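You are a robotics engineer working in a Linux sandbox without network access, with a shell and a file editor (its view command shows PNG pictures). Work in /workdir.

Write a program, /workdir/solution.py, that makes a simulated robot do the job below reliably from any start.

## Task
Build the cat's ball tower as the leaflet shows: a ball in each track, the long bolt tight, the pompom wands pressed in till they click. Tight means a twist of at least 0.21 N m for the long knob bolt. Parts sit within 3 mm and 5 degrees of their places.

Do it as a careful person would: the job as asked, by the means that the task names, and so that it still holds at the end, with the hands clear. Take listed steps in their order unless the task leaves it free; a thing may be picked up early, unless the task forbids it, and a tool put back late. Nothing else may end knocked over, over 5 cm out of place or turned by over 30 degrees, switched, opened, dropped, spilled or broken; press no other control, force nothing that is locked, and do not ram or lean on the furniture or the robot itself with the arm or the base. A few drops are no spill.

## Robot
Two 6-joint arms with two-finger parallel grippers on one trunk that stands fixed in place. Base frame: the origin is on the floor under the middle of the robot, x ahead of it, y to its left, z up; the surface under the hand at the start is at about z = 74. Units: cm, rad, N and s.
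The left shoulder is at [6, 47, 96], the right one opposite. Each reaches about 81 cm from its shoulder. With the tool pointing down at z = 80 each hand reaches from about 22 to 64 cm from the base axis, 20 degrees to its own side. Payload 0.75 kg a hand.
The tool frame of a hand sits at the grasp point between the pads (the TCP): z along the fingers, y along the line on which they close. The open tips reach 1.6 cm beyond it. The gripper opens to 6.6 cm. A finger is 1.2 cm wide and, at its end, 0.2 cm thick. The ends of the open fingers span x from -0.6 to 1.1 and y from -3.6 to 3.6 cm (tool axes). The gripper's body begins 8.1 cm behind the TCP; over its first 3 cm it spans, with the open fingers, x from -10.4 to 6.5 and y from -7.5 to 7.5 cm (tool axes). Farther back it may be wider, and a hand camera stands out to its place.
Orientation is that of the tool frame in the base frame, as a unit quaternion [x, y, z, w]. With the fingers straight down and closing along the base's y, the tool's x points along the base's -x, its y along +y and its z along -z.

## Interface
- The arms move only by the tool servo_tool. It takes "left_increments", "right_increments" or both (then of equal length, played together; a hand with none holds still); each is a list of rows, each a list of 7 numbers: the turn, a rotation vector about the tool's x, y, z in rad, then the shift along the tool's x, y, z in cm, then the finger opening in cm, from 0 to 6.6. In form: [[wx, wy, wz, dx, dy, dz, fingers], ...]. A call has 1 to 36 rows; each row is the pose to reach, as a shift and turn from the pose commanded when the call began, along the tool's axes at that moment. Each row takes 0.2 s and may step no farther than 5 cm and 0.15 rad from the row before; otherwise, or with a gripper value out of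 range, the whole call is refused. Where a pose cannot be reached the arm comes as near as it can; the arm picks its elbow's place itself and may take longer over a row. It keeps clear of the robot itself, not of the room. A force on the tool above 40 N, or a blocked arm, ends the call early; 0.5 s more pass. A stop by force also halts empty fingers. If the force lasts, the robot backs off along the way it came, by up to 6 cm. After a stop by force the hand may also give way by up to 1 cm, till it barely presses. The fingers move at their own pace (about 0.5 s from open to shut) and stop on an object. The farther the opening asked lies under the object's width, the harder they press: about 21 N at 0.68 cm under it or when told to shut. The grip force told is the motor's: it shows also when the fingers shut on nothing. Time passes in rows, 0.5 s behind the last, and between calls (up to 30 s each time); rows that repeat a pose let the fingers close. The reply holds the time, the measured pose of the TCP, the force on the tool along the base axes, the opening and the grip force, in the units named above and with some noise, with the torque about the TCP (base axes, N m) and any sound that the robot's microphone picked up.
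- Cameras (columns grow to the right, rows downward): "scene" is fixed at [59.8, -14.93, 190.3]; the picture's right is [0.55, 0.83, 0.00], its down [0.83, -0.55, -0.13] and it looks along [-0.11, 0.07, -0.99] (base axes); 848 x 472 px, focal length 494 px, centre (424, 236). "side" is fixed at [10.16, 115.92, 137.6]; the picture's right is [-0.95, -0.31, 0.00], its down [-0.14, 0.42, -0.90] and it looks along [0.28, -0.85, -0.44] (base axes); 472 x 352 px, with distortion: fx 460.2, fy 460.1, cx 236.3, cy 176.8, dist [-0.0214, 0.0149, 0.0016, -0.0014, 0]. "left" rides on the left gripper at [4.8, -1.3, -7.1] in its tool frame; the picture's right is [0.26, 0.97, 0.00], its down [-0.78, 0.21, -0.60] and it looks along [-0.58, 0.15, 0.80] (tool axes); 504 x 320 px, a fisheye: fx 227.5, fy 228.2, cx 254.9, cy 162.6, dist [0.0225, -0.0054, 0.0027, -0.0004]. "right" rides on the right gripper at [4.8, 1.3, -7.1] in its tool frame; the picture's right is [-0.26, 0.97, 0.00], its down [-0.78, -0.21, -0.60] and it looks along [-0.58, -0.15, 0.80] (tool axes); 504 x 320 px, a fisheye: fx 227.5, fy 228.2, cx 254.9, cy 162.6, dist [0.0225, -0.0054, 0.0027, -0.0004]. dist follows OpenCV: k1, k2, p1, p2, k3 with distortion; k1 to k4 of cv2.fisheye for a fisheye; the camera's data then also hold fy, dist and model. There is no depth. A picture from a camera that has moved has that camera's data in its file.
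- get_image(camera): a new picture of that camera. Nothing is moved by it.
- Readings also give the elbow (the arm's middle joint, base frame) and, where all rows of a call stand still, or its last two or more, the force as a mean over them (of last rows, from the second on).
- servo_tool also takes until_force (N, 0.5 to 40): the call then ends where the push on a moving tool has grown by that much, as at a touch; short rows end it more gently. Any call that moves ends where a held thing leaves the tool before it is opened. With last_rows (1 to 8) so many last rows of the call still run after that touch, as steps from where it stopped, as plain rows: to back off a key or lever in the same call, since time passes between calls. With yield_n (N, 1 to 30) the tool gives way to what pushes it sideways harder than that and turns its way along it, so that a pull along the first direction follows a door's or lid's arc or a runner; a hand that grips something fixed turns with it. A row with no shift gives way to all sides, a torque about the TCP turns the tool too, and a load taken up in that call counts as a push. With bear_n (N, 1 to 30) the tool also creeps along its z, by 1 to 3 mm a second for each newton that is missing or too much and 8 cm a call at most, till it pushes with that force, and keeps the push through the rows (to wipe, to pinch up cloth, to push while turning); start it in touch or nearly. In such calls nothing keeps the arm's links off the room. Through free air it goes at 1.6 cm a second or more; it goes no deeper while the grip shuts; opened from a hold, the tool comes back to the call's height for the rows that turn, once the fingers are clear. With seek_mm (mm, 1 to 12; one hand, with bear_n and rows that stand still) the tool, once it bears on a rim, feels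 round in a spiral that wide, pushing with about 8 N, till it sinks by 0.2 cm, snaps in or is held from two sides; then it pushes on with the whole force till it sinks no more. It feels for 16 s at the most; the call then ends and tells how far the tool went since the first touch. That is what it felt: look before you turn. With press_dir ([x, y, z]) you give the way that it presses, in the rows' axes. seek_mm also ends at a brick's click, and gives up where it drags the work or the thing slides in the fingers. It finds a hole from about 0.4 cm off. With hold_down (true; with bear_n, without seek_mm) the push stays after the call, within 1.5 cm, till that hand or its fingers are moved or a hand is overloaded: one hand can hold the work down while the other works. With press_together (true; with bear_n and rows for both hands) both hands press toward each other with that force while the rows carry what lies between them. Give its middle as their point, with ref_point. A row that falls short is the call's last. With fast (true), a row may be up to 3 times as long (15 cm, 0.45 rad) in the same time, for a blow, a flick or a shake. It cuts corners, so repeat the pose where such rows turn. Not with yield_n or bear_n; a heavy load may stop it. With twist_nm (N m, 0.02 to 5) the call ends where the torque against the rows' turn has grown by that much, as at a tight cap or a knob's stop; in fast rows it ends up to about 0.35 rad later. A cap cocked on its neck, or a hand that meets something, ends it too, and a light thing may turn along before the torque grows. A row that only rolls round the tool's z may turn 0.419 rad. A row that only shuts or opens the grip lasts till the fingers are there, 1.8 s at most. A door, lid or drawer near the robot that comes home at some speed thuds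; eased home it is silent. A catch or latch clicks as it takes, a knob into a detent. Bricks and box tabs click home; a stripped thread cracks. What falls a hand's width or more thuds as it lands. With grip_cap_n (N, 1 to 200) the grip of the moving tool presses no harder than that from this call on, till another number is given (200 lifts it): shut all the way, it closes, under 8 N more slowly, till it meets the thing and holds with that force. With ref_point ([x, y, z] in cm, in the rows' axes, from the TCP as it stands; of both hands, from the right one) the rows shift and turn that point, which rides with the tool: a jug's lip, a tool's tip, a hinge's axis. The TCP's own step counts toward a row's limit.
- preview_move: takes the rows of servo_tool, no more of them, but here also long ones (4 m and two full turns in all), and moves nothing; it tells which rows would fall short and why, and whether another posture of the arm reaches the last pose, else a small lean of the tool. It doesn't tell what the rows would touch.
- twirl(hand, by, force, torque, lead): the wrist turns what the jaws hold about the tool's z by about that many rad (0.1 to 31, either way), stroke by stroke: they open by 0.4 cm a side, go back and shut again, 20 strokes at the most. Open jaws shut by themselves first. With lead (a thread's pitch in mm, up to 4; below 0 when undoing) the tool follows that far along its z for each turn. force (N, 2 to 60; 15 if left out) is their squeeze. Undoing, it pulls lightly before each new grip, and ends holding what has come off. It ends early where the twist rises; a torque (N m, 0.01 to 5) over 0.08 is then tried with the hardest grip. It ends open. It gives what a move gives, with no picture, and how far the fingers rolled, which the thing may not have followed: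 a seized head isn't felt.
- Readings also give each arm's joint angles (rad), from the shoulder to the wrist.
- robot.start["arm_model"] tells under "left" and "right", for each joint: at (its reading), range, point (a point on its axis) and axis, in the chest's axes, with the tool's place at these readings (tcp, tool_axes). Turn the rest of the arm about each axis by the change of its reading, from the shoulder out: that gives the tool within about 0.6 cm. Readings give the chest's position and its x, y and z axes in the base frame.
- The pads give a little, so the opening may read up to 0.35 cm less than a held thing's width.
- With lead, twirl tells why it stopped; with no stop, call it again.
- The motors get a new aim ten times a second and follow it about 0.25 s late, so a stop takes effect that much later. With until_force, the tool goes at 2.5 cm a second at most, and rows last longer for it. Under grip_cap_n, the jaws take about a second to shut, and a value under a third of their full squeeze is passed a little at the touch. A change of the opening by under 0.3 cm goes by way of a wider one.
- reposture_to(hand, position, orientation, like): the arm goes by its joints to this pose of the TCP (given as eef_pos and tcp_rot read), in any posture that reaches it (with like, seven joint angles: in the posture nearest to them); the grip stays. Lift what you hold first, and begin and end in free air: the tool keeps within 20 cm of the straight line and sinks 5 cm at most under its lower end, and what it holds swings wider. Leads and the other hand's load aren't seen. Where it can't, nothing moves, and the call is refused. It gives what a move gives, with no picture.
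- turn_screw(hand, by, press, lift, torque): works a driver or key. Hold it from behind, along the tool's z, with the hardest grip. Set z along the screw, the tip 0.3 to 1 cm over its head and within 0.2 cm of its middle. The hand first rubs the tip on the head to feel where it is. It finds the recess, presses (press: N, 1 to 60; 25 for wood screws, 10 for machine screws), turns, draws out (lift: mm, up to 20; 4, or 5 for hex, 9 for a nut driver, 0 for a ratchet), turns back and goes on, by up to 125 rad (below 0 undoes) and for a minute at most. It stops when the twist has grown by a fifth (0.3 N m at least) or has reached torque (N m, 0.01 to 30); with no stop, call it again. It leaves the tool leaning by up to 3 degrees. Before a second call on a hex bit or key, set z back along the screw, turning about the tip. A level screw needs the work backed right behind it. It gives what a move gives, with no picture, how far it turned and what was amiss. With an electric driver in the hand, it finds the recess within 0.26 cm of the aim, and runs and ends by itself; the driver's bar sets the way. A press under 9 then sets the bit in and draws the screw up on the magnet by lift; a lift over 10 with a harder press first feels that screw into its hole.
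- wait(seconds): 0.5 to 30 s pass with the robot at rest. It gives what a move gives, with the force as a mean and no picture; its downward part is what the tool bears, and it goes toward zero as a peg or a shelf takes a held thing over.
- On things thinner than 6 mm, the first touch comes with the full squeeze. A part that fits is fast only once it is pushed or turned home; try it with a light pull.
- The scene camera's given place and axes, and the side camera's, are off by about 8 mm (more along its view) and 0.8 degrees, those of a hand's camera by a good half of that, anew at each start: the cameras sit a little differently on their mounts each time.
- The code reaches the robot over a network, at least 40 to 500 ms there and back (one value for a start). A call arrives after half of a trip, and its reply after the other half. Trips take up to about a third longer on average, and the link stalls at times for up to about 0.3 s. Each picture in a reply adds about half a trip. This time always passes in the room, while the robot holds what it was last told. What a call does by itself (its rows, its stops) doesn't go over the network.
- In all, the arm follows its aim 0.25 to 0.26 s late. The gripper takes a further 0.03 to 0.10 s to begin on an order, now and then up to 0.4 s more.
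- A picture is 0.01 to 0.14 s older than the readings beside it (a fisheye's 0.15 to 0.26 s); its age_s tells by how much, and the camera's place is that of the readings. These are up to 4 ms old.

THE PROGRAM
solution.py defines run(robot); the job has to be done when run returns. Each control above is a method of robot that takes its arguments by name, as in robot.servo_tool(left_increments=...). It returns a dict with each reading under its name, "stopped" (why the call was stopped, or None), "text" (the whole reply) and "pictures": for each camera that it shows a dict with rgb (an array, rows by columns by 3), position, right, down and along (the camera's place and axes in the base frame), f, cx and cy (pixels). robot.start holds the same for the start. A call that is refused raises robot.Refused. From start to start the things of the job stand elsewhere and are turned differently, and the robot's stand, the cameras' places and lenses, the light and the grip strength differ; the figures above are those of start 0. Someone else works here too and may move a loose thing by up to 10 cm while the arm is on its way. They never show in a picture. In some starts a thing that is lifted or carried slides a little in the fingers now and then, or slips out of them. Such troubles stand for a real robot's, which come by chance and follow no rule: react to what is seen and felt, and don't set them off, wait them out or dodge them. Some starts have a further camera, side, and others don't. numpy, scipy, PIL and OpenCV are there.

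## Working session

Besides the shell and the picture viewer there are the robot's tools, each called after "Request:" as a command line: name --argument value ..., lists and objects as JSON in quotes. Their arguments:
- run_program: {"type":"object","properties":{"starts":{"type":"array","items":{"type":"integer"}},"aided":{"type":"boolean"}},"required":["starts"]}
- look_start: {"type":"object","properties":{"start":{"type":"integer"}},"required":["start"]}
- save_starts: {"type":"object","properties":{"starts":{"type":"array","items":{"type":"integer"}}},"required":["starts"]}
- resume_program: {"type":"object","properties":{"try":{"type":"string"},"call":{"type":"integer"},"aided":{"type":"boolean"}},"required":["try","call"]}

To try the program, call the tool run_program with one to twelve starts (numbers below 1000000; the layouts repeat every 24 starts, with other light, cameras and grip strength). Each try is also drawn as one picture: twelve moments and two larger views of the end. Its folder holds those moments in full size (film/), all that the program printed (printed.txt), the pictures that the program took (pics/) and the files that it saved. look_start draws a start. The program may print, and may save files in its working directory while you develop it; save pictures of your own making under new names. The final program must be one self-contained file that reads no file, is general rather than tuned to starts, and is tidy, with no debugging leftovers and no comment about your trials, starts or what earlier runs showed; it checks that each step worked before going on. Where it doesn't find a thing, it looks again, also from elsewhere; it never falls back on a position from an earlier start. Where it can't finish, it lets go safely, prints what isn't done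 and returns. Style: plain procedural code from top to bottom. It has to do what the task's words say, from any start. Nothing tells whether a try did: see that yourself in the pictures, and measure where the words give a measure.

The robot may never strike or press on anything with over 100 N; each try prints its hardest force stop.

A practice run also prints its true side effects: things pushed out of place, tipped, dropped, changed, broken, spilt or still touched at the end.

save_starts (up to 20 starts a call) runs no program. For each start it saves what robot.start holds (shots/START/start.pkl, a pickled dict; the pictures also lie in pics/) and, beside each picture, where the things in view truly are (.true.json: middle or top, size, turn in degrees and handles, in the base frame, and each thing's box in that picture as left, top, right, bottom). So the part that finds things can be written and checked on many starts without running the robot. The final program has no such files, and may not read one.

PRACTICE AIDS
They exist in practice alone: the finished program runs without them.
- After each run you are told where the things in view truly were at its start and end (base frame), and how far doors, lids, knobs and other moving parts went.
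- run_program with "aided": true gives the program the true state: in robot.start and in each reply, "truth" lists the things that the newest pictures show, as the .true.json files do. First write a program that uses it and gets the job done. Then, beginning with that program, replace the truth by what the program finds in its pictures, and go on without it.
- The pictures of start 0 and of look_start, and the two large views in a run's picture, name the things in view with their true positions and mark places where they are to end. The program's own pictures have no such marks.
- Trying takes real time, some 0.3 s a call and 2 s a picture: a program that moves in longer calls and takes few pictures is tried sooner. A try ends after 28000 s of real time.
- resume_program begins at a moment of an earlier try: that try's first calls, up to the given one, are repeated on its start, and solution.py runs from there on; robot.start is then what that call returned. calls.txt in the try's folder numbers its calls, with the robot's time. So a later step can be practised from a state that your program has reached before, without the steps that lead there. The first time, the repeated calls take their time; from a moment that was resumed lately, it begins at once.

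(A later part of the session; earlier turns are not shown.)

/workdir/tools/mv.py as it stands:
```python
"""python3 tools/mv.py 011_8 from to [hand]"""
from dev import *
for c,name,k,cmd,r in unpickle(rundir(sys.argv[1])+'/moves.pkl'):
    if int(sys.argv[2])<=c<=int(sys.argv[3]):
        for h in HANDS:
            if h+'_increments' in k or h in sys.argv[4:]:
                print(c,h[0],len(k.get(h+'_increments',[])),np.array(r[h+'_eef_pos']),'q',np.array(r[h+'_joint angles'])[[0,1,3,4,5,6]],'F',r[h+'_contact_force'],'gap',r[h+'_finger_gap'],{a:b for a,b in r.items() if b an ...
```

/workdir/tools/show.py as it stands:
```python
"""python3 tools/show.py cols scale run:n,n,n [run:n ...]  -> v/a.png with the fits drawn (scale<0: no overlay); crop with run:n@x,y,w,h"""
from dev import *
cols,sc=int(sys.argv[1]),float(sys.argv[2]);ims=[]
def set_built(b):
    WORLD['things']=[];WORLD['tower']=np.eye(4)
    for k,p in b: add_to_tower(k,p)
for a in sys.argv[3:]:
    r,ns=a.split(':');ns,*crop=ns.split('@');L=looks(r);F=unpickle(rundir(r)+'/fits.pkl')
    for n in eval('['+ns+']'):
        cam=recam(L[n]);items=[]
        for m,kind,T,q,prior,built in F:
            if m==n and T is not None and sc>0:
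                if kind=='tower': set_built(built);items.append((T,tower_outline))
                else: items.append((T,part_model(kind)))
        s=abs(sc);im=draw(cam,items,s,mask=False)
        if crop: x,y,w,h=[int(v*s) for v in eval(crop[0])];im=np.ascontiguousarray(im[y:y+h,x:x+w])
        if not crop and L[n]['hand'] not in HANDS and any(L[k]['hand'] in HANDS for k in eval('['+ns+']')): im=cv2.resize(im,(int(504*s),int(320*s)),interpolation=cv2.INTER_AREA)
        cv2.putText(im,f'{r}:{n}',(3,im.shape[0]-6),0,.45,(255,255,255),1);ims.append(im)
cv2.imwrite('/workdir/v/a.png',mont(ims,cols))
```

Request:
run_program --starts '[146,147,149,150,152,154,155,156,159,162,166,167]'

```text
start 146: the program ran to its end; ended at 1509 s after 981 calls; force stops 0; side effects: none; picture: runs/020_start146/film.png
truly, at the start (base frame, cm): ball tower base middle [48.3, -15.6, 75.4], turned -90.0 degrees; wide ball track middle [51.5, 17.8, 75.9], turned -90.0 degrees; narrow ball track middle [52.0, -50.6, 75.9], turned -93.0 degrees; tower roof middle [36.1, -37.4, 76.7], turned -93.0 degrees; tower post middle [33.2, 7.2, 77.3], turned -41.0 degrees; tower post middle [37.0, 22.7, 77.3], turned 19.0 degrees; tower post middle [32.9, 39.8, 76.4], turned -113.0 degrees; tower post middle [39.0, 2.4, 77.3], turned 159.0 degrees; tower post middle [35.6, 34.4, 76.4], turned -11.0 degrees; tower post middle [29.1, 33.8, 76.4], turned 116.0 degrees; tower post middle [27.7, -9.4, 76.4], turned 7.0 degrees; tower post middle [34.7, -0.9, 77.3], turned -170.0 degrees; tower post middle [30.2, -5.4, 76.4], turned -91.0 degrees; cat ball middle [58.5, 2.3, 76.9], turned 90.0 degrees; cat ball middle [51.0, 2.3, 76.9], turned 90.0 degrees; cat ball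 middle [31.1, -15.3, 75.8], turned -17.0 degrees
truly, at the end (base frame, cm): ball tower base middle [48.2, -15.7, 75.4], turned -90.0 degrees; wide ball track middle [48.2, -15.7, 80.8], turned -90.0 degrees; narrow ball track middle [48.3, -15.6, 85.8], turned -91.0 degrees; tower roof middle [48.2, -15.6, 91.6], turned -91.0 degrees; tower post middle [47.0, -17.7, 78.3], turned -36.0 degrees; tower post middle [47.1, -17.7, 83.3], turned -101.0 degrees; tower post middle [47.0, -17.7, 88.3], turned -151.0 degrees; tower post middle [50.6, -15.7, 78.3], turned 173.0 degrees; tower post middle [50.7, -15.6, 88.3], turned -175.0 degrees; tower post middle [47.1, -13.5, 88.3], turned -171.0 degrees; tower post middle [47.1, -13.6, 83.3], turned -81.0 degrees; tower post middle [47.0, -13.6, 78.3], turned 162.0 degrees; tower post middle [50.7, -15.7, 83.3], turned -6.0 degrees; cat ball middle [43.5, -7.6, 77.1], turned 56.0 degrees; cat ball middle [46.2, -8.2, 82.1], turned 119.0 degrees; cat ball middle [51.5, -10.5, 87.1], turned 102.0 degrees
The tower is built.
19 3

start 147: the program ran to its end; ended at 1782 s after 883 calls; force stops 0; side effects: none; picture: runs/020_start147/film.png
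truly, at the start (base frame, cm): ball tower base middle [52.5, -21.0, 75.4], turned -90.0 degrees; wide ball track middle [56.5, 12.8, 75.9], turned -90.0 degrees; narrow ball track middle [57.5, -61.5, 75.9], turned 91.0 degrees; tower roof middle [41.5, -43.8, 76.7], turned -90.0 degrees; tower post middle [40.6, 30.5, 76.4], turned -175.0 degrees; tower post middle [39.9, 14.8, 77.3], turned -17.0 degrees; tower post middle [30.8, 9.8, 76.4], turned -100.0 degrees; tower post middle [36.8, -11.3, 76.4], turned 134.0 degrees; tower post middle [33.8, 3.3, 75.7], turned -78.0 degrees; tower post middle [46.2, 25.6, 76.4], turned -73.0 degrees; tower post middle [35.8, 29.6, 76.4], turned 129.0 degrees; tower post middle [32.4, -7.4, 76.4], turned 61.0 degrees; tower post middle [37.0, -18.5, 76.4], turned 167.0 degrees; cat ball middle [66.9, -4.4, 76.7], turned 154.0 degrees; cat ball middle [50.3, -4.7, 76.7], turned 164.0 degrees; cat ball middle [38.0, -1.9, 76.7], turned -70.0 degrees
truly, at the end (base frame, cm): ball tower base middle [52.4, -21.1, 75.4], turned -90.0 degrees; wide ball track middle [52.3, -21.1, 80.8], turned 149.0 degrees; narrow ball track middle [52.4, -21.1, 85.8], turned 149.0 degrees; tower roof middle [52.4, -21.0, 91.6], turned -92.0 degrees; tower post middle [51.3, -18.9, 88.3], turned -140.0 degrees; tower post middle [51.1, -23.2, 83.3], turned -5.0 degrees; tower post middle [54.8, -21.1, 78.3], turned 171.0 degrees; tower post middle [54.8, -21.1, 83.3], turned 166.0 degrees; tower post middle [54.8, -21.1, 88.3], turned 104.0 degrees; tower post middle [51.2, -19.0, 83.3], turned 108.0 degrees; tower post middle [51.2, -23.1, 88.3], turned -80.0 degrees; tower post middle [51.2, -19.0, 78.3], turned -45.0 degrees; tower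 post middle [51.1, -23.2, 78.3], turned -119.0 degrees; cat ball middle [52.8, -11.9, 77.1], turned -119.0 degrees; cat ball middle [48.0, -27.3, 82.1], turned -130.0 degrees; cat ball middle [49.1, -25.9, 87.1], turned -69.0 degrees
The tower is built.
19 0

start 149: the program ran to its end; ended at 1739 s after 873 calls; force stops 0; side effects: none; picture: runs/020_start149/film.png
truly, at the start (base frame, cm): ball tower base middle [50.0, -11.0, 75.4], turned 89.0 degrees; wide ball track middle [51.5, 22.8, 75.9], turned -90.0 degrees; narrow ball track middle [52.5, -54.1, 75.9], turned -102.0 degrees; tower roof middle [36.5, -33.8, 76.7], turned -90.0 degrees; tower post middle [48.8, 7.3, 77.3], turned 123.0 degrees; tower post middle [35.8, 32.3, 77.3], turned -101.0 degrees; tower post middle [32.5, 44.5, 76.4], turned 125.0 degrees; tower post middle [27.3, 38.5, 76.4], turned 163.0 degrees; tower post middle [35.9, 18.6, 77.3], turned 176.0 degrees; tower post middle [29.8, -2.3, 76.4], turned 81.0 degrees; tower post middle [38.1, 6.5, 77.3], turned 40.0 degrees; tower post middle [30.6, -10.6, 76.4], turned -177.0 degrees; tower post middle [27.8, 14.3, 76.4], turned 93.0 degrees; cat ball middle [61.1, 6.6, 76.7], turned 13.0 degrees; cat ball middle [27.1, -17.6, 75.8], turned -93.0 degrees; cat ball middle [33.9, -20.5, 75.8], turned 125.0 degrees
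truly, at the end (base frame, cm): ball tower base middle [50.0, -11.0, 75.4], turned 88.0 degrees; wide ball track middle [49.9, -11.0, 80.8], turned -153.0 degrees; narrow ball track middle [50.0, -11.0, 85.8], turned -34.0 degrees; tower roof middle [50.0, -11.0, 91.6], turned -154.0 degrees; tower post middle [47.5, -10.9, 78.3], turned 72.0 degrees; tower post middle [51.3, -9.0, 88.3], turned 149.0 degrees; tower post middle [47.6, -10.8, 88.3], turned -3.0 degrees; tower post middle [51.1, -13.1, 88.3], turned -169.0 degrees; tower post middle [47.6, -10.9, 83.3], turned -102.0 degrees; tower post middle [51.3, -9.0, 83.3], turned 8.0 degrees; tower post middle [51.1, -13.1, 78.3], turned 19.0 degrees; tower post middle [51.2, -9.0, 78.3], turned 110.0 degrees; tower post middle [51.1, -13.1, 83.3], turned 41.0 degrees; cat ball middle [45.6, -2.8, 77.1], turned -22.0 degrees; cat ball middle [45.5, -17.3, 82.1], turned -177.0 degrees; cat ball middle [46.3, -16.4, 87.0], turned -160.0 degrees
The tower is built.
19 1

start 150: the program ran to its end; ended at 1412 s after 917 calls; force stops 0; side effects: none; picture: runs/020_start150/film.png
truly, at the start (base frame, cm): ball tower base middle [52.1, -20.5, 75.4], turned -94.0 degrees; wide ball track middle [56.5, 12.8, 75.9], turned -90.0 degrees; narrow ball track middle [58.0, -56.3, 75.9], turned -90.0 degrees; tower roof middle [41.5, -43.8, 76.7], turned -90.0 degrees; tower post middle [41.7, 27.1, 74.8], turned 173.0 degrees; tower post middle [36.6, -4.1, 77.3], turned 132.0 degrees; tower post middle [30.7, 8.6, 74.8], turned 102.0 degrees; tower post middle [33.0, -18.4, 76.4], turned 79.0 degrees; tower post middle [40.6, 30.3, 76.4], turned -154.0 degrees; tower post middle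 [38.9, 9.4, 77.3], turned 59.0 degrees; tower post middle [33.3, 31.4, 76.4], turned 74.0 degrees; tower post middle [30.5, 23.2, 76.4], turned 133.0 degrees; tower post middle [53.6, -3.6, 77.3], turned -2.0 degrees; cat ball middle [61.1, -2.3, 76.7], turned 127.0 degrees; cat ball middle [35.7, -12.0, 75.8], turned -4.0 degrees; cat ball middle [43.5, -2.3, 76.7], turned -45.0 degrees
truly, at the end (base frame, cm): ball tower base middle [51.9, -20.5, 75.4], turned -93.0 degrees; wide ball track middle [51.9, -20.6, 80.8], turned -94.0 degrees; narrow ball track middle [51.9, -20.5, 85.8], turned -94.0 degrees; tower roof middle [51.8, -20.5, 91.6], turned -94.0 degrees; tower post middle [50.6, -22.5, 83.3], turned -127.0 degrees; tower post middle [50.8, -18.4, 78.3], turned 116.0 degrees; tower post middle [54.3, -20.7, 83.3], turned 130.0 degrees; tower post middle [50.8, -18.4, 88.3], turned -109.0 degrees; tower post middle [50.6, -22.6, 78.3], turned 62.0 degrees; tower post middle [50.5, -22.5, 88.3], turned -33.0 degrees; tower post middle [54.2, -20.7, 88.3], turned -113.0 degrees; tower post middle [54.3, -20.7, 78.3], turned 2.0 degrees; cat ball middle [46.9, -28.4, 77.1], turned 143.0 degrees; cat ball middle [57.9, -21.1, 87.1], turned -122.0 degrees; cat ball middle [47.5, -26.9, 82.1], turned -13.0 degrees; long knob bolt middle [51.9, -20.5, 85.2], turned 158.0 degrees
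The tower is built.
19 1

start 152: the program ran to its end; ended at 2060 s after 1019 calls; force stops 0; side effects: none; picture: runs/020_start152/film.png
truly, at the start (base frame, cm): ball tower base middle [52.5, -11.0, 75.4], turned -90.0 degrees; wide ball track middle [57.4, 22.2, 75.9], turned -91.0 degrees; narrow ball track middle [58.9, -53.2, 75.9], turned 6.0 degrees; tower roof middle [41.5, -33.8, 76.7], turned -90.0 degrees; tower post middle [34.7, 41.6, 76.4], turned -104.0 degrees; tower post middle [43.8, 37.3, 74.8], turned -11.0 degrees; tower post middle [34.5, -8.9, 76.4], turned 14.0 degrees; tower post middle [39.3, 5.5, 77.3], turned 55.0 degrees; tower post middle [32.6, 37.4, 76.4], turned -1.0 degrees; tower post middle [30.8, 19.6, 76.4], turned 39.0 degrees; tower post middle [34.3, 0.0, 74.8], turned -169.0 degrees; tower post middle [39.9, 19.1, 77.3], turned -148.0 degrees; tower post middle [37.8, -2.4, 76.4], turned 100.0 degrees; cat ball middle [64.3, 6.6, 76.9], turned 89.0 degrees; cat ball middle [37.2, -14.8, 75.8], turned -85.0 degrees; cat ball middle [42.5, 12.5, 76.7], turned -151.0 degrees
truly, at the end (base frame, cm): ball tower base middle [52.4, -11.1, 75.4], turned -90.0 degrees; wide ball track middle [52.4, -11.0, 80.8], turned 149.0 degrees; narrow ball track middle [52.4, -11.0, 85.8], turned 29.0 degrees; tower roof middle [52.4, -11.0, 91.5], turned 29.0 degrees; tower post middle [51.2, -13.0, 88.3], turned -15.0 degrees; tower post middle [51.2, -13.1, 83.3], turned 177.0 degrees; tower post middle [51.2, -9.0, 78.3], turned -54.0 degrees; tower post middle [54.8, -11.1, 78.3], turned 36.0 degrees; tower post middle [51.2, -8.9, 88.3], turned -6.0 degrees; tower post middle [51.2, -8.9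, 83.3], turned 122.0 degrees; tower post middle [54.8, -11.0, 88.3], turned 56.0 degrees; tower post middle [54.8, -11.1, 83.3], turned -150.0 degrees; cat ball middle [47.7, -3.1, 77.1], turned 67.0 degrees; cat ball middle [49.3, -16.4, 87.1], turned -23.0 degrees; cat ball middle [49.9, -3.6, 82.0], turned -115.0 degrees; long knob bolt middle [52.4, -11.1, 85.2], turned 89.0 degrees
The tower is built.
19 3

start 154: the program ran to its end; ended at 1497 s after 889 calls; force stops 0; side effects: none; picture: runs/020_start154/film.png
truly, at the start (base frame, cm): ball tower base middle [47.5, -26.0, 75.4], turned -90.0 degrees; wide ball track middle [51.5, 7.8, 75.9], turned -90.0 degrees; narrow ball track middle [51.9, -61.5, 75.9], turned -90.0 degrees; tower roof middle [35.5, -48.9, 76.7], turned -90.0 degrees; tower post middle [27.6, 11.8, 76.4], turned 80.0 degrees; tower post middle [32.3, 22.8, 76.4], turned -96.0 degrees; tower post middle [32.5, -21.9, 76.4], turned 162.0 degrees; tower post middle [33.9, 5.1, 77.3], turned 120.0 degrees; tower post middle [29.2, -14.9, 76.4], turned 138.0 degrees; tower post middle [28.3, 25.7, 76.4], turned -109.0 degrees; tower post middle [36.1, 22.9, 76.4], turned 40.0 degrees; tower post middle [36.1, -6.1, 77.3], turned -48.0 degrees; tower post middle [26.5, 3.9, 76.4], turned -153.0 degrees; cat ball middle [56.6, -6.0, 76.7], turned -134.0 degrees; cat ball middle [51.0, -7.7, 76.9], turned 90.0 degrees; cat ball middle [43.5, -7.7, 76.9], turned 90.0 degrees
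truly, at the end (base frame, cm): ball tower base middle [47.4, -26.0, 75.4], turned -90.0 degrees; wide ball track middle [47.5, -26.0, 80.8], turned -92.0 degrees; narrow ball track middle [47.5, -26.1, 85.8], turned 28.0 degrees; tower roof middle [47.5, -26.0, 91.6], turned -93.0 degrees; tower post middle [46.4, -23.9, 83.3], turned -42.0 degrees; tower post middle [46.4, -23.9, 88.3], turned 63.0 degrees; tower post middle [46.2, -28.1, 83.3], turned -100.0 degrees; tower post middle [49.9, -26.1, 78.3], turned 129.0 degrees; tower post middle [46.2, -28.1, 78.3], turned 98.0 degrees; tower post middle [46.2, -28.0, 88.3], turned 121.0 degrees; tower post middle [49.9, -26.1, 88.3], turned 116.0 degrees; tower post middle [46.3, -23.9, 78.3], turned -147.0 degrees; tower post middle [49.9, -26.2, 83.3], turned 131.0 degrees; cat ball middle [43.1, -32.4, 82.1], turned -107.0 degrees; cat ball middle [42.8, -34.0, 77.1], turned 110.0 degrees; cat ball middle [41.5, -26.3, 87.1], turned 26.0 degrees
The tower is built.
19 0

start 155: the program ran to its end; ended at 1805 s after 907 calls; force stops 0; side effects: none; picture: runs/020_start155/film.png
truly, at the start (base frame, cm): ball tower base middle [52.5, -26.0, 75.4], turned -90.0 degrees; wide ball track middle [56.5, 7.8, 75.9], turned -90.0 degrees; narrow ball track middle [58.0, -61.3, 75.9], turned -90.0 degrees; tower roof middle [41.5, -48.8, 76.7], turned -90.0 degrees; tower post middle [33.6, 21.3, 76.4], turned -2.0 degrees; tower post middle [43.5, -3.4, 77.3], turned -37.0 degrees; tower post middle [30.8, 6.4, 76.4], turned 65.0 degrees; tower post middle [34.2, -19.4, 76.4], turned 40.0 degrees; tower post middle [42.5, -8.4, 77.3], turned 43.0 degrees; tower post middle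 [38.1, -0.3, 75.7], turned -25.0 degrees; tower post middle [34.5, -8.9, 77.3], turned 54.0 degrees; tower post middle [37.4, 27.7, 76.4], turned 77.0 degrees; tower post middle [39.1, 15.4, 77.3], turned 9.0 degrees; cat ball middle [63.5, -7.7, 76.9], turned 90.0 degrees; cat ball middle [56.0, -7.7, 76.9], turned 90.0 degrees; cat ball middle [48.5, -7.7, 76.9], turned 90.0 degrees
truly, at the end (base frame, cm): ball tower base middle [52.3, -26.1, 75.4], turned -89.0 degrees; wide ball track middle [52.3, -26.1, 80.8], turned -90.0 degrees; narrow ball track middle [52.3, -26.1, 85.8], turned -90.0 degrees; tower roof middle [52.3, -26.1, 91.6], turned -89.0 degrees; tower post middle [51.1, -28.2, 88.3], turned 30.0 degrees; tower post middle [54.7, -26.1, 78.3], turned -135.0 degrees; tower post middle [51.1, -28.2, 78.3], turned 15.0 degrees; tower post middle [54.7, -26.0, 88.3], turned 80.0 degrees; tower post middle [51.1, -24.0, 78.3], turned 17.0 degrees; tower post middle [51.1, -24.0, 88.3], turned 4.0 degrees; tower post middle [54.7, -26.1, 83.3], turned 44.0 degrees; tower post middle [51.1, -28.1, 83.3], turned 63.0 degrees; tower post middle [51.1, -24.0, 83.3], turned -75.0 degrees; cat ball middle [56.1, -17.6, 77.1], turned 116.0 degrees; cat ball middle [59.8, -26.0, 82.1], turned 56.0 degrees; cat ball middle [58.3, -25.9, 87.1], turned 105.0 degrees
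The tower is built.
19 1

start 156: the program ran to its end; ended at 1465 s after 951 calls; force stops 0; side effects: none; picture: runs/020_start156/film.png
truly, at the start (base frame, cm): ball tower base middle [52.5, -11.0, 75.4], turned -90.0 degrees; wide ball track middle [56.5, 22.8, 75.9], turned -90.0 degrees; narrow ball track middle [58.0, -46.3, 75.9], turned -90.0 degrees; tower roof middle [41.5, -33.8, 76.7], turned -90.0 degrees; tower post middle [30.5, 19.1, 76.4], turned 89.0 degrees; tower post middle [32.8, 6.4, 76.4], turned -167.0 degrees; tower post middle [42.5, 38.9, 76.4], turned -21.0 degrees; tower post middle [32.5, 24.0, 76.4], turned -92.0 degrees; tower post middle [36.3, -8.5, 76.4], turned -36.0 degrees; tower post middle [32.2, 10.3, 76.4], turned 44.0 degrees; tower post middle [38.0, -2.3, 76.4], turned 4.0 degrees; tower post middle [33.6, 37.3, 76.4], turned 68.0 degrees; tower post middle [38.4, 22.7, 77.3], turned -4.0 degrees; cat ball middle [66.1, 6.6, 76.7], turned 43.0 degrees; cat ball middle [47.0, 4.7, 76.7], turned -50.0 degrees; cat ball middle [42.1, 11.3, 76.7], turned 58.0 degrees
truly, at the end (base frame, cm): ball tower base middle [52.5, -11.1, 75.4], turned -90.0 degrees; wide ball track middle [52.5, -11.1, 80.8], turned 149.0 degrees; narrow ball track middle [52.5, -11.0, 85.8], turned -91.0 degrees; tower roof middle [52.5, -11.0, 91.5], turned 28.0 degrees; tower post middle [51.3, -13.1, 83.3], turned 68.0 degrees; tower post middle [51.3, -9.0, 78.3], turned 112.0 degrees; tower post middle [51.4, -8.9, 88.2], turned -157.0 degrees; tower post middle [54.9, -11.1, 88.3], turned 83.0 degrees; tower post middle [55.0, -11.1, 83.3], turned 4.0 degrees; tower post middle [51.3, -13.2, 78.3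], turned 11.0 degrees; tower post middle [54.9, -11.1, 78.3], turned -7.0 degrees; tower post middle [51.3, -13.1, 88.3], turned 180.0 degrees; tower post middle [51.4, -9.0, 83.3], turned 75.0 degrees; cat ball middle [47.7, -3.1, 77.1], turned 4.0 degrees; cat ball middle [48.9, -4.2, 82.1], turned -58.0 degrees; cat ball middle [51.1, -4.8, 87.0], turned 70.0 degrees
The tower is built.
19 2

start 159: the program ran to its end; ended at 986 s after 525 calls; force stops 0; side effects: none; picture: runs/020_start159/film.png
truly, at the start (base frame, cm): ball tower base middle [47.5, -16.0, 75.4], turned -90.0 degrees; wide ball track middle [51.5, 17.8, 75.9], turned -90.0 degrees; narrow ball track middle [50.7, -56.7, 75.9], turned 89.0 degrees; tower roof middle [36.5, -38.8, 76.7], turned -90.0 degrees; tower post middle [29.4, -4.1, 76.4], turned -63.0 degrees; tower post middle [24.9, -1.1, 76.4], turned 68.0 degrees; tower post middle [27.1, 15.1, 76.4], turned 2.0 degrees; tower post middle [28.5, -14.0, 76.4], turned -160.0 degrees; tower post middle [31.8, 37.4, 76.4], turned -126.0 degrees; tower post middle [28.0, 29.4, 76.4], turned 34.0 degrees; tower post middle [32.1, 32.2, 76.4], turned -4.0 degrees; tower post middle [32.4, -13.2, 76.4], turned 113.0 degrees; tower post middle [46.8, 0.8, 77.3], turned -116.0 degrees; cat ball middle [61.9, 0.8, 76.7], turned -75.0 degrees; cat ball middle [31.6, -19.3, 75.8], turned 30.0 degrees; cat ball middle [35.8, 1.9, 76.7], turned -41.0 degrees
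truly, at the end (base frame, cm): ball tower base middle [47.5, -16.0, 75.4], turned -90.0 degrees; wide ball track middle [46.4, -16.2, 81.2], turned -101.0 degrees; narrow ball track middle [43.7, -15.6, 86.0], turned 123.0 degrees; tower roof middle [36.5, -38.8, 76.7], turned -90.0 degrees; tower post middle [45.7, -18.0, 78.4], turned -89.0 degrees; tower post middle [47.4, -16.7, 84.3], turned -67.0 degrees; tower post middle [43.4, -17.5, 83.2], turned -56.0 degrees; tower post middle [46.1, -13.9, 78.4], turned 9.0 degrees; tower post middle [50.8, -56.8, 75.7], turned -30.0 degrees; tower post middle [28.0, 29.4, 76.4], turned 34.0 degrees; tower post middle [44.1, -16.1, 89.3], turned 138.0 degrees; tower post middle [44.6, -13.6, 83.4], turned 139.0 degrees; tower post middle [49.9, -16.0, 78.3], turned -108.0 degrees; cat ball middle [43.1, -8.2, 77.1], turned -109.0 degrees; cat ball middle [38.6, -14.6, 80.2], turned -31.0 degrees; cat ball middle [35.8, 1.9, 76.7], turned -41.0 degrees
Not done, as the tower is not where it was. Still to be fitted: 1 x roof, 1 x ball, 3 x wand, 1 x bolt, 2 x post.
11 14

start 162: the program ran to its end; ended at 1353 s after 905 calls; force stops 0; side effects: none; picture: runs/020_start162/film.png
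truly, at the start (base frame, cm): ball tower base middle [52.5, -26.0, 75.4], turned -90.0 degrees; wide ball track middle [56.5, 7.8, 75.9], turned -90.0 degrees; narrow ball track middle [58.0, -61.3, 75.9], turned -90.0 degrees; tower roof middle [36.6, -49.8, 76.7], turned 83.0 degrees; tower post middle [37.3, 2.4, 77.3], turned -76.0 degrees; tower post middle [30.9, -10.9, 76.4], turned 131.0 degrees; tower post middle [30.9, -2.3, 76.4], turned -16.0 degrees; tower post middle [34.3, 24.0, 76.4], turned -26.0 degrees; tower post middle [41.8, 13.7, 77.3], turned 135.0 degrees; tower post middle [42.9, 27.4, 76.4], turned -152.0 degrees; tower post middle [33.8, -18.3, 76.4], turned 163.0 degrees; tower post middle [30.8, 9.2, 76.4], turned 134.0 degrees; tower post middle [34.7, -14.3, 76.4], turned 31.0 degrees; cat ball middle [67.1, -8.2, 76.7], turned -83.0 degrees; cat ball middle [56.0, -7.7, 76.9], turned 90.0 degrees; cat ball middle [33.6, -23.9, 75.8], turned -81.0 degrees
truly, at the end (base frame, cm): ball tower base middle [52.4, -26.7, 75.4], turned -93.0 degrees; wide ball track middle [52.3, -26.8, 80.8], turned -93.0 degrees; narrow ball track middle [52.3, -26.8, 85.8], turned -93.0 degrees; tower roof middle [52.3, -26.8, 91.6], turned 145.0 degrees; tower post middle [51.2, -24.6, 83.3], turned 25.0 degrees; tower post middle [51.0, -28.8, 83.3], turned -70.0 degrees; tower post middle [54.7, -27.0, 88.3], turned -107.0 degrees; tower post middle [50.9, -28.8, 88.3], turned -81.0 degrees; tower post middle [51.3, -24.6, 78.3], turned 67.0 degrees; tower post middle [54.7, -26.9, 78.3], turned 90.0 degrees; tower post middle [51.0, -28.8, 78.3], turned -16.0 degrees; cat ball middle [43.0, -26.2, 77.1], turned -115.0 degrees; cat ball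 middle [59.5, -26.7, 82.1], turned 85.0 degrees; cat ball middle [45.9, -26.2, 87.0], turned -145.0 degrees; long knob bolt middle [52.4, -26.7, 85.2], turned 92.0 degrees; pompom wand middle [54.5, -31.3, 95.9], turned 64.0 degrees
The tower is built.
19 0

start 166: the program ran to its end; ended at 1279 s after 861 calls; force stops 0; side effects: none; picture: runs/020_start166/film.png
truly, at the start (base frame, cm): ball tower base middle [52.5, -21.0, 75.4], turned -90.0 degrees; wide ball track middle [56.5, 12.8, 75.9], turned -90.0 degrees; narrow ball track middle [56.9, -56.1, 75.9], turned -92.0 degrees; tower roof middle [40.7, -42.9, 76.7], turned -92.0 degrees; tower post middle [35.4, -4.4, 77.3], turned 87.0 degrees; tower post middle [30.6, 0.4, 76.4], turned 150.0 degrees; tower post middle [38.0, -9.6, 76.4], turned -143.0 degrees; tower post middle [32.3, 6.9, 76.4], turned -126.0 degrees; tower post middle [34.4, -13.6, 76.4], turned 54.0 degrees; tower post middle [42.0, 0.5, 77.3], turned 2.0 degrees; tower post middle [30.4, 19.1, 76.4], turned 169.0 degrees; tower post middle [44.3, 18.3, 75.7], turned 148.0 degrees; tower post middle [46.1, 26.5, 74.8], turned -132.0 degrees; cat ball middle [66.2, -5.0, 76.7], turned 17.0 degrees; cat ball middle [36.6, -25.2, 75.8], turned -164.0 degrees; cat ball middle [39.6, -3.8, 76.7], turned -84.0 degrees
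truly, at the end (base frame, cm): ball tower base middle [52.0, -21.6, 75.4], turned -94.0 degrees; wide ball track middle [52.1, -21.6, 80.8], turned 144.0 degrees; narrow ball track middle [52.0, -21.6, 85.8], turned -97.0 degrees; tower roof middle [52.1, -21.5, 91.6], turned -97.0 degrees; tower post middle [50.6, -23.6, 83.3], turned 125.0 degrees; tower post middle [50.6, -23.6, 78.3], turned 119.0 degrees; tower post middle [51.1, -19.4, 83.3], turned -147.0 degrees; tower post middle [54.4, -21.8, 78.3], turned -136.0 degrees; tower post middle [54.4, -21.9, 83.3], turned 82.0 degrees; tower post middle [51.0, -19.4, 78.3], turned -58.0 degrees; tower post middle [54.4, -21.9, 88.3], turned 143.0 degrees; tower post middle [50.6, -23.5, 88.3], turned -75.0 degrees; tower post middle [51.1, -19.4, 88.3], turned -131.0 degrees; cat ball middle [46.7, -29.3, 77.1], turned 33.0 degrees; cat ball middle [48.4, -28.2, 82.1], turned 175.0 degrees; cat ball middle [48.5, -26.5, 87.1], turned -73.0 degrees
The tower is built.
19 0

start 167: the program ran to its end; ended at 1621 s after 977 calls; force stops 0; side effects: none; picture: runs/020_start167/film.png
truly, at the start (base frame, cm): ball tower base middle [47.5, -16.0, 75.4], turned -90.0 degrees; wide ball track middle [53.1, 18.1, 75.9], turned -88.0 degrees; narrow ball track middle [53.0, -51.3, 75.9], turned -90.0 degrees; tower roof middle [34.3, -40.8, 76.7], turned 71.0 degrees; tower post middle [39.6, 0.0, 77.3], turned -135.0 degrees; tower post middle [27.8, 13.4, 74.8], turned 77.0 degrees; tower post middle [34.9, 31.0, 74.8], turned 3.0 degrees; tower post middle [32.2, 34.9, 76.4], turned 37.0 degrees; tower post middle [38.7, 38.8, 76.4], turned -47.0 degrees; tower post middle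 [46.0, 4.7, 77.3], turned 152.0 degrees; tower post middle [45.8, -0.3, 77.3], turned 63.0 degrees; tower post middle [41.4, 6.2, 77.3], turned -80.0 degrees; tower post middle [34.9, 23.7, 75.7], turned -4.0 degrees; cat ball middle [66.0, 6.6, 75.8], turned 59.0 degrees; cat ball middle [54.7, 0.2, 76.7], turned -101.0 degrees; cat ball middle [30.5, -9.2, 75.8], turned -27.0 degrees
truly, at the end (base frame, cm): ball tower base middle [47.4, -16.3, 75.4], turned -91.0 degrees; wide ball track middle [47.4, -16.3, 80.8], turned 148.0 degrees; narrow ball track middle [47.4, -16.2, 85.8], turned -93.0 degrees; tower roof middle [47.4, -16.3, 91.6], turned 147.0 degrees; tower post middle [46.2, -18.3, 78.3], turned -88.0 degrees; tower post middle [49.7, -16.4, 88.3], turned -72.0 degrees; tower post middle [46.1, -18.3, 88.3], turned -102.0 degrees; tower post middle [46.3, -14.1, 88.3], turned 108.0 degrees; tower post middle [46.2, -14.1, 83.3], turned 140.0 degrees; tower post middle [46.3, -14.2, 78.3], turned 75.0 degrees; tower post middle [49.8, -16.3, 78.3], turned -4.0 degrees; tower post middle [49.8, -16.4, 83.3], turned -126.0 degrees; tower post middle [46.1, -18.3, 83.3], turned 76.0 degrees; cat ball middle [44.3, -10.6, 87.1], turned 12.0 degrees; cat ball middle [42.6, -24.3, 77.1], turned -103.0 degrees; cat ball middle [51.4, -9.9, 82.1], turned 108.0 degrees
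The tower is built.
19 1
```

```bash
cd /workdir; for d in runs/020_start*; do echo $d; grep -E "TROUBLE" $d/log.txt | cut -c1-130; done; grep -n -E "STATE|TROUBLE|!!" runs/020_start159/log.txt | cut -c1-200
```

```text
runs/020_start146
[172 274s] TROUBLE the wide has gone from under the hand 
[385 603s] TROUBLE a part slipped out of the fingers 
[661 1041s] TROUBLE a part slipped out of the fingers 
runs/020_start147
runs/020_start149
[571 1128s] TROUBLE the bolt does not come to sit well in a hand 
runs/020_start150
[626 958s] TROUBLE the bolt does not come to sit well in a hand 
runs/020_start152
[149 306s] TROUBLE a part slipped out of the fingers 
[256 506s] TROUBLE the left hand does not see the post held out to it 
[264 537s] TROUBLE the left hand does not see the post held out to it 
runs/020_start154
runs/020_start155
[621 1222s] TROUBLE the bolt does not come to sit well in a hand 
runs/020_start156
[585 880s] TROUBLE the fingers missed the bolt 
[615 943s] TROUBLE the bolt does not come to sit well in a hand 
runs/020_start159
[461 809s] TROUBLE the tower is not where it was 
[466 824s] TROUBLE the tower is not where it was 
[477 856s] TROUBLE the tower is not where it was 
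[482 868s] TROUBLE the tower is not where it was 
[487 880s] TROUBLE the tower is not where it was 
[492 892s] TROUBLE the tower is not where it was 
[496 904s] TROUBLE the tower is not where it was 
[500 914s] TROUBLE the tower is not where it was 
[504 926s] TROUBLE the tower is not where it was 
[508 936s] TROUBLE the tower is not where it was 
[512 948s] TROUBLE the tower is not where it was 
[516 959s] TROUBLE the tower is not where it was 
[520 970s] TROUBLE the tower is not where it was 
[524 981s] TROUBLE the tower is not where it was 
runs/020_start162
runs/020_start166
runs/020_start167
[624 1047s] TROUBLE the bolt does not come to sit well in a hand 
19:[15 42s] STATE 0
66:[51 95s] STATE 1
122:[92 162s] STATE 2
179:[135 225s] STATE 3
217:[156 273s] STATE 4
288:[214 364s] STATE 5
347:[254 430s] STATE 6
395:[287 482s] STATE 7
444:[321 535s] STATE 8
483:[346 589s] STATE 9
528:[380 646s] STATE 10
600:[428 736s] STATE 11
651:[461 809s] TROUBLE the tower is not where it was 
660:[466 824s] TROUBLE the tower is not where it was 
670:[477 856s] TROUBLE the tower is not where it was 
676:[482 868s] TROUBLE the tower is not where it was 
682:[487 880s] TROUBLE the tower is not where it was 
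688:[492 892s] TROUBLE the tower is not where it was 
694:[496 904s] TROUBLE the tower is not where it was 
700:[500 914s] TROUBLE the tower is not where it was 
706:[504 926s] TROUBLE the tower is not where it was 
712:[508 936s] TROUBLE the tower is not where it was 
718:[512 948s] TROUBLE the tower is not where it was 
724:[516 959s] TROUBLE the tower is not where it was 
730:[520 970s] TROUBLE the tower is not where it was 
736:[524 981s] TROUBLE the tower is not where it was 
737:[525 986s] STATE end
```

View /workdir/runs/020_start159/film.png

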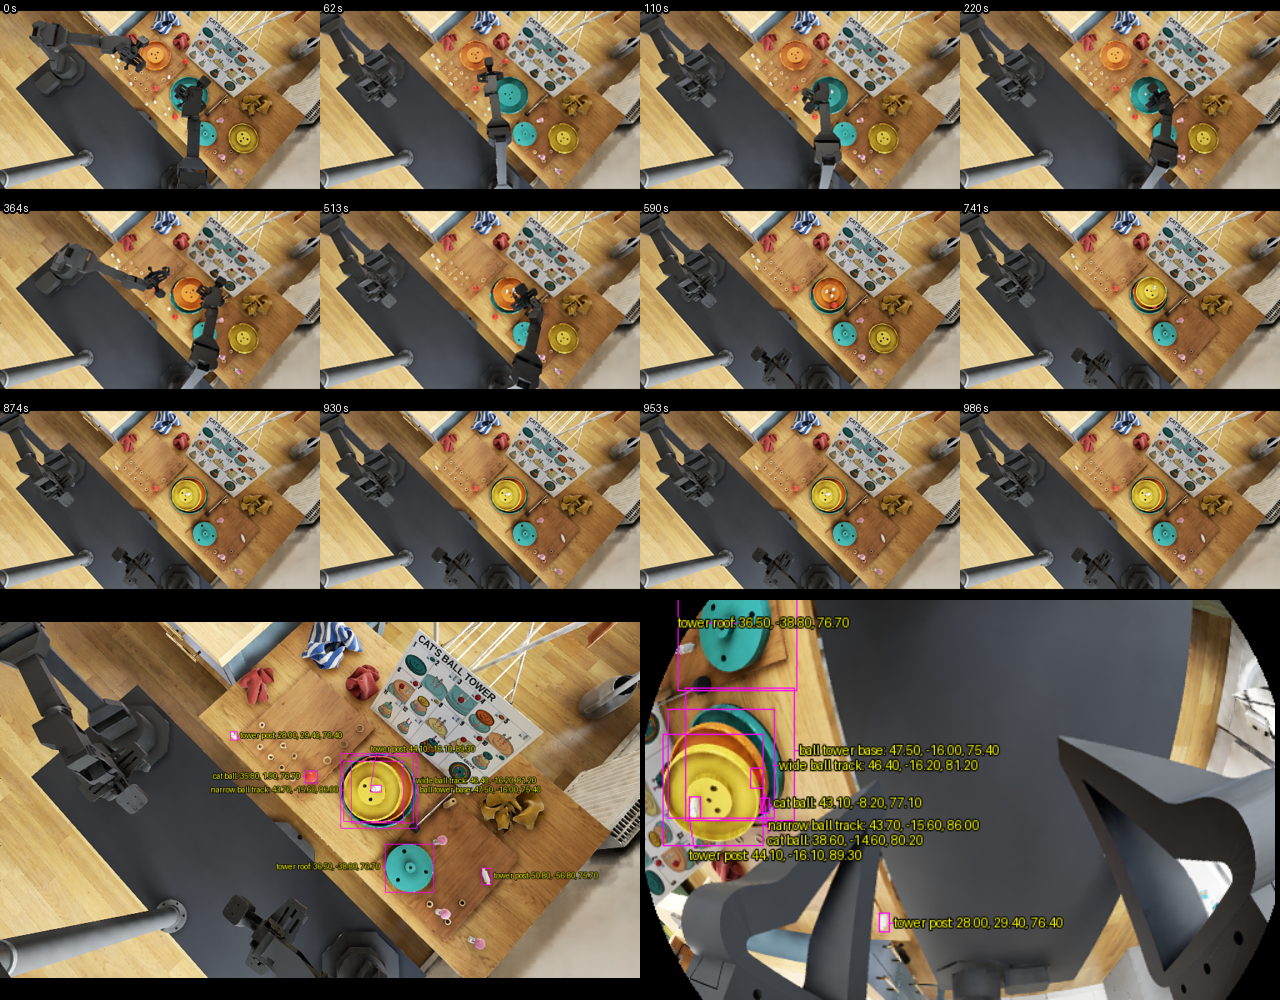

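```bash
cd /workdir && sed -n 592,672p runs/020_start159/log.txt | cut -c1-200
```

```text
[423 728s]    part post foot [2.43 0.   9.52] axis [0.29 1.08] yaw 39.46 F [-0.9 -1.6  2.6]
[423 728s] threaded post 0
[428 736s] look 121 right
[428 736s]   fit tower q 0.91 [ 47.31 -15.57  76.96] axis [-0.  0.  1.] [ 0.06 -0.18 -0.05 -0.   -0.12 -0.9 ]
[428 736s]   tilt right [-0.03  2.07 -0.11]
[428 736s]   fit post q 0.77 [ 2.35 -0.01 11.56] axis [-0.02 -0.    1.  ] [-0.05 -0.01  0.06  0.13 -1.33 -0.01]
[428 736s]   fit post q 0.78 [ 2.21 -0.07 11.74] axis [-0.05 -0.01  1.  ] [-0.19 -0.07 -0.66  0.77 -2.87  0.72]
[428 736s] seat post [-0.19 -0.07  0.24] 0.01 2.99 0.78
[428 736s] STATE 11
[430 741s] look 122 scene
[430 741s]   fit tower q 0.9 [ 47.83 -15.88  77.58] axis [-0.02  0.02  1.  ] 
[430 741s] survey {'base': [], 'wide': [], 'narrow': [], 'roof': [94], 'ball': [91], 'wand': [92, 91, 90], 'bolt': [93], 'post': [93, 86]} 0
[430 741s] pick post left [31.4  37.18 76.72] 6.79 lean 12.0 z 1.1 
[432 751s] look 123 left
[432 751s]   fit post q 0.92 [32.01 37.89 76.55] axis [ 0.07 -0.02  1.  ] [ 0.12 -0.04 -0.17  0.85  4.09 -0.  ]
[432 751s]   fit post q 0.92 [32.01 37.89 76.55] axis [ 0.07 -0.02  1.  ] [ 0.62  0.71 -0.17  0.85  4.09 -0.  ]
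[433 754s] trim [ 0.    0.19  0.1   0.46 -0.01  0.18]
[434 754s] look 124 left
[434 754s]   fit post q 1.0 [32.09 37.57 76.72] axis [ 0.09 -0.02  1.  ] [ 0.07 -0.33  0.17  0.42  1.36 -0.06]
[435 756s] trim [ 0.09  0.07  0.12  0.31 -0.12 -0.28]
[436 756s] look 125 left
[436 756s]   fit post q 0.82 [32.23 37.39 76.62] axis [ 0.1  -0.02  0.99] [ 0.14 -0.17 -0.1  -0.16  0.33  0.39]
[436 756s] trim [ 0.24 -0.1   0.02  0.16  0.19  0.04]
[437 758s] trim [ 0.11 -0.09  0.08  0.19  0.62  0.13]
[438 759s] trim [ 0.14 -0.09  0.11  0.05  0.45  0.13]
[439 760s] trim [ 0.04 -0.05  0.06  0.19  0.62  0.13]
[441 762s] gap post 1.48
[443 765s] look 126 left
[443 765s]   fit post q 0.71 [32.14 37.54 81.59] axis [ 0.1  -0.01  1.  ] [-0.03  0.08 -0.07 -0.84  0.26  0.09]
[443 765s]   grip [ 0.01 -0.04  1.11] [-0.22 -0.01 -0.98]
[443 765s] placing inf
[443 765s] meeting 7.47 [35.03  6.8  85.87]
[445 774s] look 127 left
[445 774s]   fit post q 1.05 [34.85  6.7  86.1 ] axis [0.09 0.99 0.06] [-0.01 -0.04 -0.01 -0.15  0.04 -0.46]
[445 774s]   grip [ 0.02 -0.05  1.14] [-0.22 -0.   -0.97]
[447 781s] look 128 right
[447 781s]   fit post q 0.36 [36.68  6.91 85.56] axis [0.01 1.   0.07] [ 1.83  0.21 -0.54  0.47 -0.08  4.46]
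[447 781s]   fit post q 0.67 [36.7   7.71 85.74] axis [-0.04  1.   -0.  ] [-0.18  0.22 -0.44 -3.64 -0.08  7.7 ]
[447 781s]   fit post q 0.67 [36.74  7.53 85.93] axis [-0.05  1.   -0.02] [-0.36  1.54 -1.58 -4.54  0.22  7.86]
[447 781s]   fit post q 0.63 [36.63  8.11 85.35] axis [-0.03  1.    0.09] [ 0.3  -0.42  0.84  1.65 -0.6   6.81]
[448 784s] trim [-0.11  0.06 -0.05 -0.14  0.06  0.01]
[449 784s] look 129 right
[449 784s]   fit post q 0.62 [37.02  8.02 85.8 ] axis [-0.04  1.   -0.01] [ 0.32  0.31  0.05 -0.15 -0.01  0.01]
[450 786s] trim [-0.01  0.06 -0.12 -0.17  0.12 -0.15]
[451 786s] look 130 right
[451 786s]   fit post q 0.67 [37.05  8.12 85.89] axis [-0.05  1.   -0.01] [ 0.03  0.1   0.09 -0.2  -0.01  0.15]
[452 789s] trim [-0.09 -0.05 -0.14  0.07 -0.17 -0.03]
[453 789s] look 131 right
[453 789s]   fit post q 0.56 [37.11  8.24 85.92] axis [-0.04  1.    0.01] [ 0.06  0.11  0.03  1.27  0.05 -0.44]
[453 789s] trim [-0.03  0.06 -0.12  1.28 -0.15 -0.49]
[455 792s] gap post 1.44
[458 796s] look 132 right
[458 796s]   fit post q 0.72 [37.22  8.26 85.87] axis [ 0.04 -1.   -0.03] [ 0.01 -0.03  0.04  1.29  0.04 -0.01]
[458 796s]   grip [0.1  0.03 0.83] [-0.65  0.01 -0.76]
[459 802s] placing 0.82
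[461 809s] look 133 right
[461 809s]   fit post q 0.74 [ 46.71 -12.9   93.71] axis [-0.02 -0.01  1.  ] [-0.2   0.01  0.12  0.55 -1.98  0.  ]
[461 809s]   grip [-0.12 -0.01  0.7 ] [-0.62 -0.01 -0.78]
[461 809s]   fit tower q 0.31 [ 40.99 -14.87  77.41] axis [-0.  0.  1.] [-7.45  0.29  0.61 -0.27 -0.23  0.54]
[461 809s] TROUBLE the tower is not where it was 
[464 816s] look 134 scene
[464 816s]   fit tower q 0.41 [ 44.22 -14.83  77.02] axis [-0.01 -0.    1.  ] 
[464 816s] survey {'base': [], 'wide': [], 'narrow': [], 'roof': [94], 'ball': [91], 'wand': [92, 88], 'bolt': [92], 'post': [93]} 1
[464 816s] placing 0.83
[466 824s] look 135 right
[466 824s]   fit post q 0.77 [ 47.32 -12.94  93.78] axis [0.05 0.01 1.  ] [ 0.21  0.04 -0.12 -0.41  3.05 -0.02]
[466 824s]   grip [0.14 0.02 0.82] [-0.67 -0.   -0.75]
[466 824s]   fit tower q 0.28 [ 48.44 -15.08  77.15] axis [-0.01  0.01  1.  ] [-0.01  0.09  0.35 -0.96 -0.4  43.05]
[466 824s] TROUBLE the tower is not where it was 
[469 831s] look 136 scene
[469 831s]   fit tower q 0.4 [ 44.24 -14.84  77.01] axis [-0.01 -0.    1.  ] 
[469 831s] survey {'base': [], 'wide': [], 'narrow': [], 'roof': [94], 'ball': [91], 'wand': [92, 88], 'bolt': [92], 'post': [93]} 0
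[469 831s] set down 2.0 [ 51.73 -55.31  76.02]
[475 850s] look 137 scene
[475 850s]   fit tower q 0.4 [ 44.26 -14.86  76.98] axis [-0.01 -0.    1.  ] 
[475 850s] survey {'base': [], 'wide': [], 'narrow': [], 'roof': [94], 'ball': [91], 'wand': [92, 92, 90], 'bolt': [93], 'post': [94, 86]} 0
[477 856s] look 138 right
[477 856s]   fit tower q 0.25 [ 48.63 -14.11  75.73] axis [-0.02 -0.01  1.  ] [ 0.18  1.05 -1.07  0.35 -0.88 -1.18]
[477 856s] TROUBLE the tower is not where it was 
[480 862s] look 139 scene
[480 862s]   fit tower q 0.41 [ 44.26 -14.87  76.99] axis [-0.01 -0.    1.  ] 
```

```bash
cd /workdir && python3 tools/show.py 3 0.9 020_159:121,126,127,128,129,130,131,132,133; python3 tools/mv.py 020_159 443 461
```

```text
444 l 35 [35.02  8.96 86.27] q [ 0.61  0.56  2.18  2.18  1.09 -0.75] F [-5.6, 5.4, 6.3] gap 1.48 {}
446 r 29 [36.08 -2.17 91.07] q [0.73 0.45 1.78 1.4  0.73 1.47] F [-6.8, -6.8, 1.0] gap 6.54 {}
448 r 8 [38.    1.95 89.25] q [0.75 0.65 1.45 1.14 0.86 1.67] F [-8.7, -9.1, 1.5] gap 3.46 {}
450 r 5 [37.73  4.21 87.89] q [0.79 0.71 1.38 1.14 0.83 1.7 ] F [-9.8, -9.6, 2.1] gap 3.46 {}
452 r 5 [37.35  6.37 86.51] q [0.83 0.78 1.3  1.12 0.81 1.75] F [-7.3, -10.4, 2.6] gap 3.46 {}
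454 r 2 [37.37  6.37 86.48] q [0.83 0.78 1.3  1.12 0.81 1.75] F [-7.6, -9.0, 2.5] gap 2.05 {}
455 r 2 [37.42  6.4  86.47] q [0.83 0.78 1.3  1.12 0.81 1.75] F [-1.9, -4.0, 3.7] gap 1.44 {}
456 l 2 [35.19  8.79 86.35] q [ 0.61  0.56  2.17  2.18  1.09 -0.76] F [0.8, -0.2, 2.9] gap 2.47 {}
457 l 7 [34.66 13.59 87.39] q [ 0.49  0.49  2.29  2.07  1.17 -0.77] F [6.5, -5.1, -7.3] gap 2.47 {}
459 l 25 [  3.08  24.29 106.2 ] q [ 1.79 -0.39  1.96 -0.11  1.63  0.1 ] F [1.3, 3.6, -6.1] gap 2.47 {}
460 r 32 [ 46.31 -12.94  95.42] q [ 0.89  0.34  1.64 -0.78  0.8   1.32] F [0.1, 1.4, 3.7] gap 1.44 {}
```

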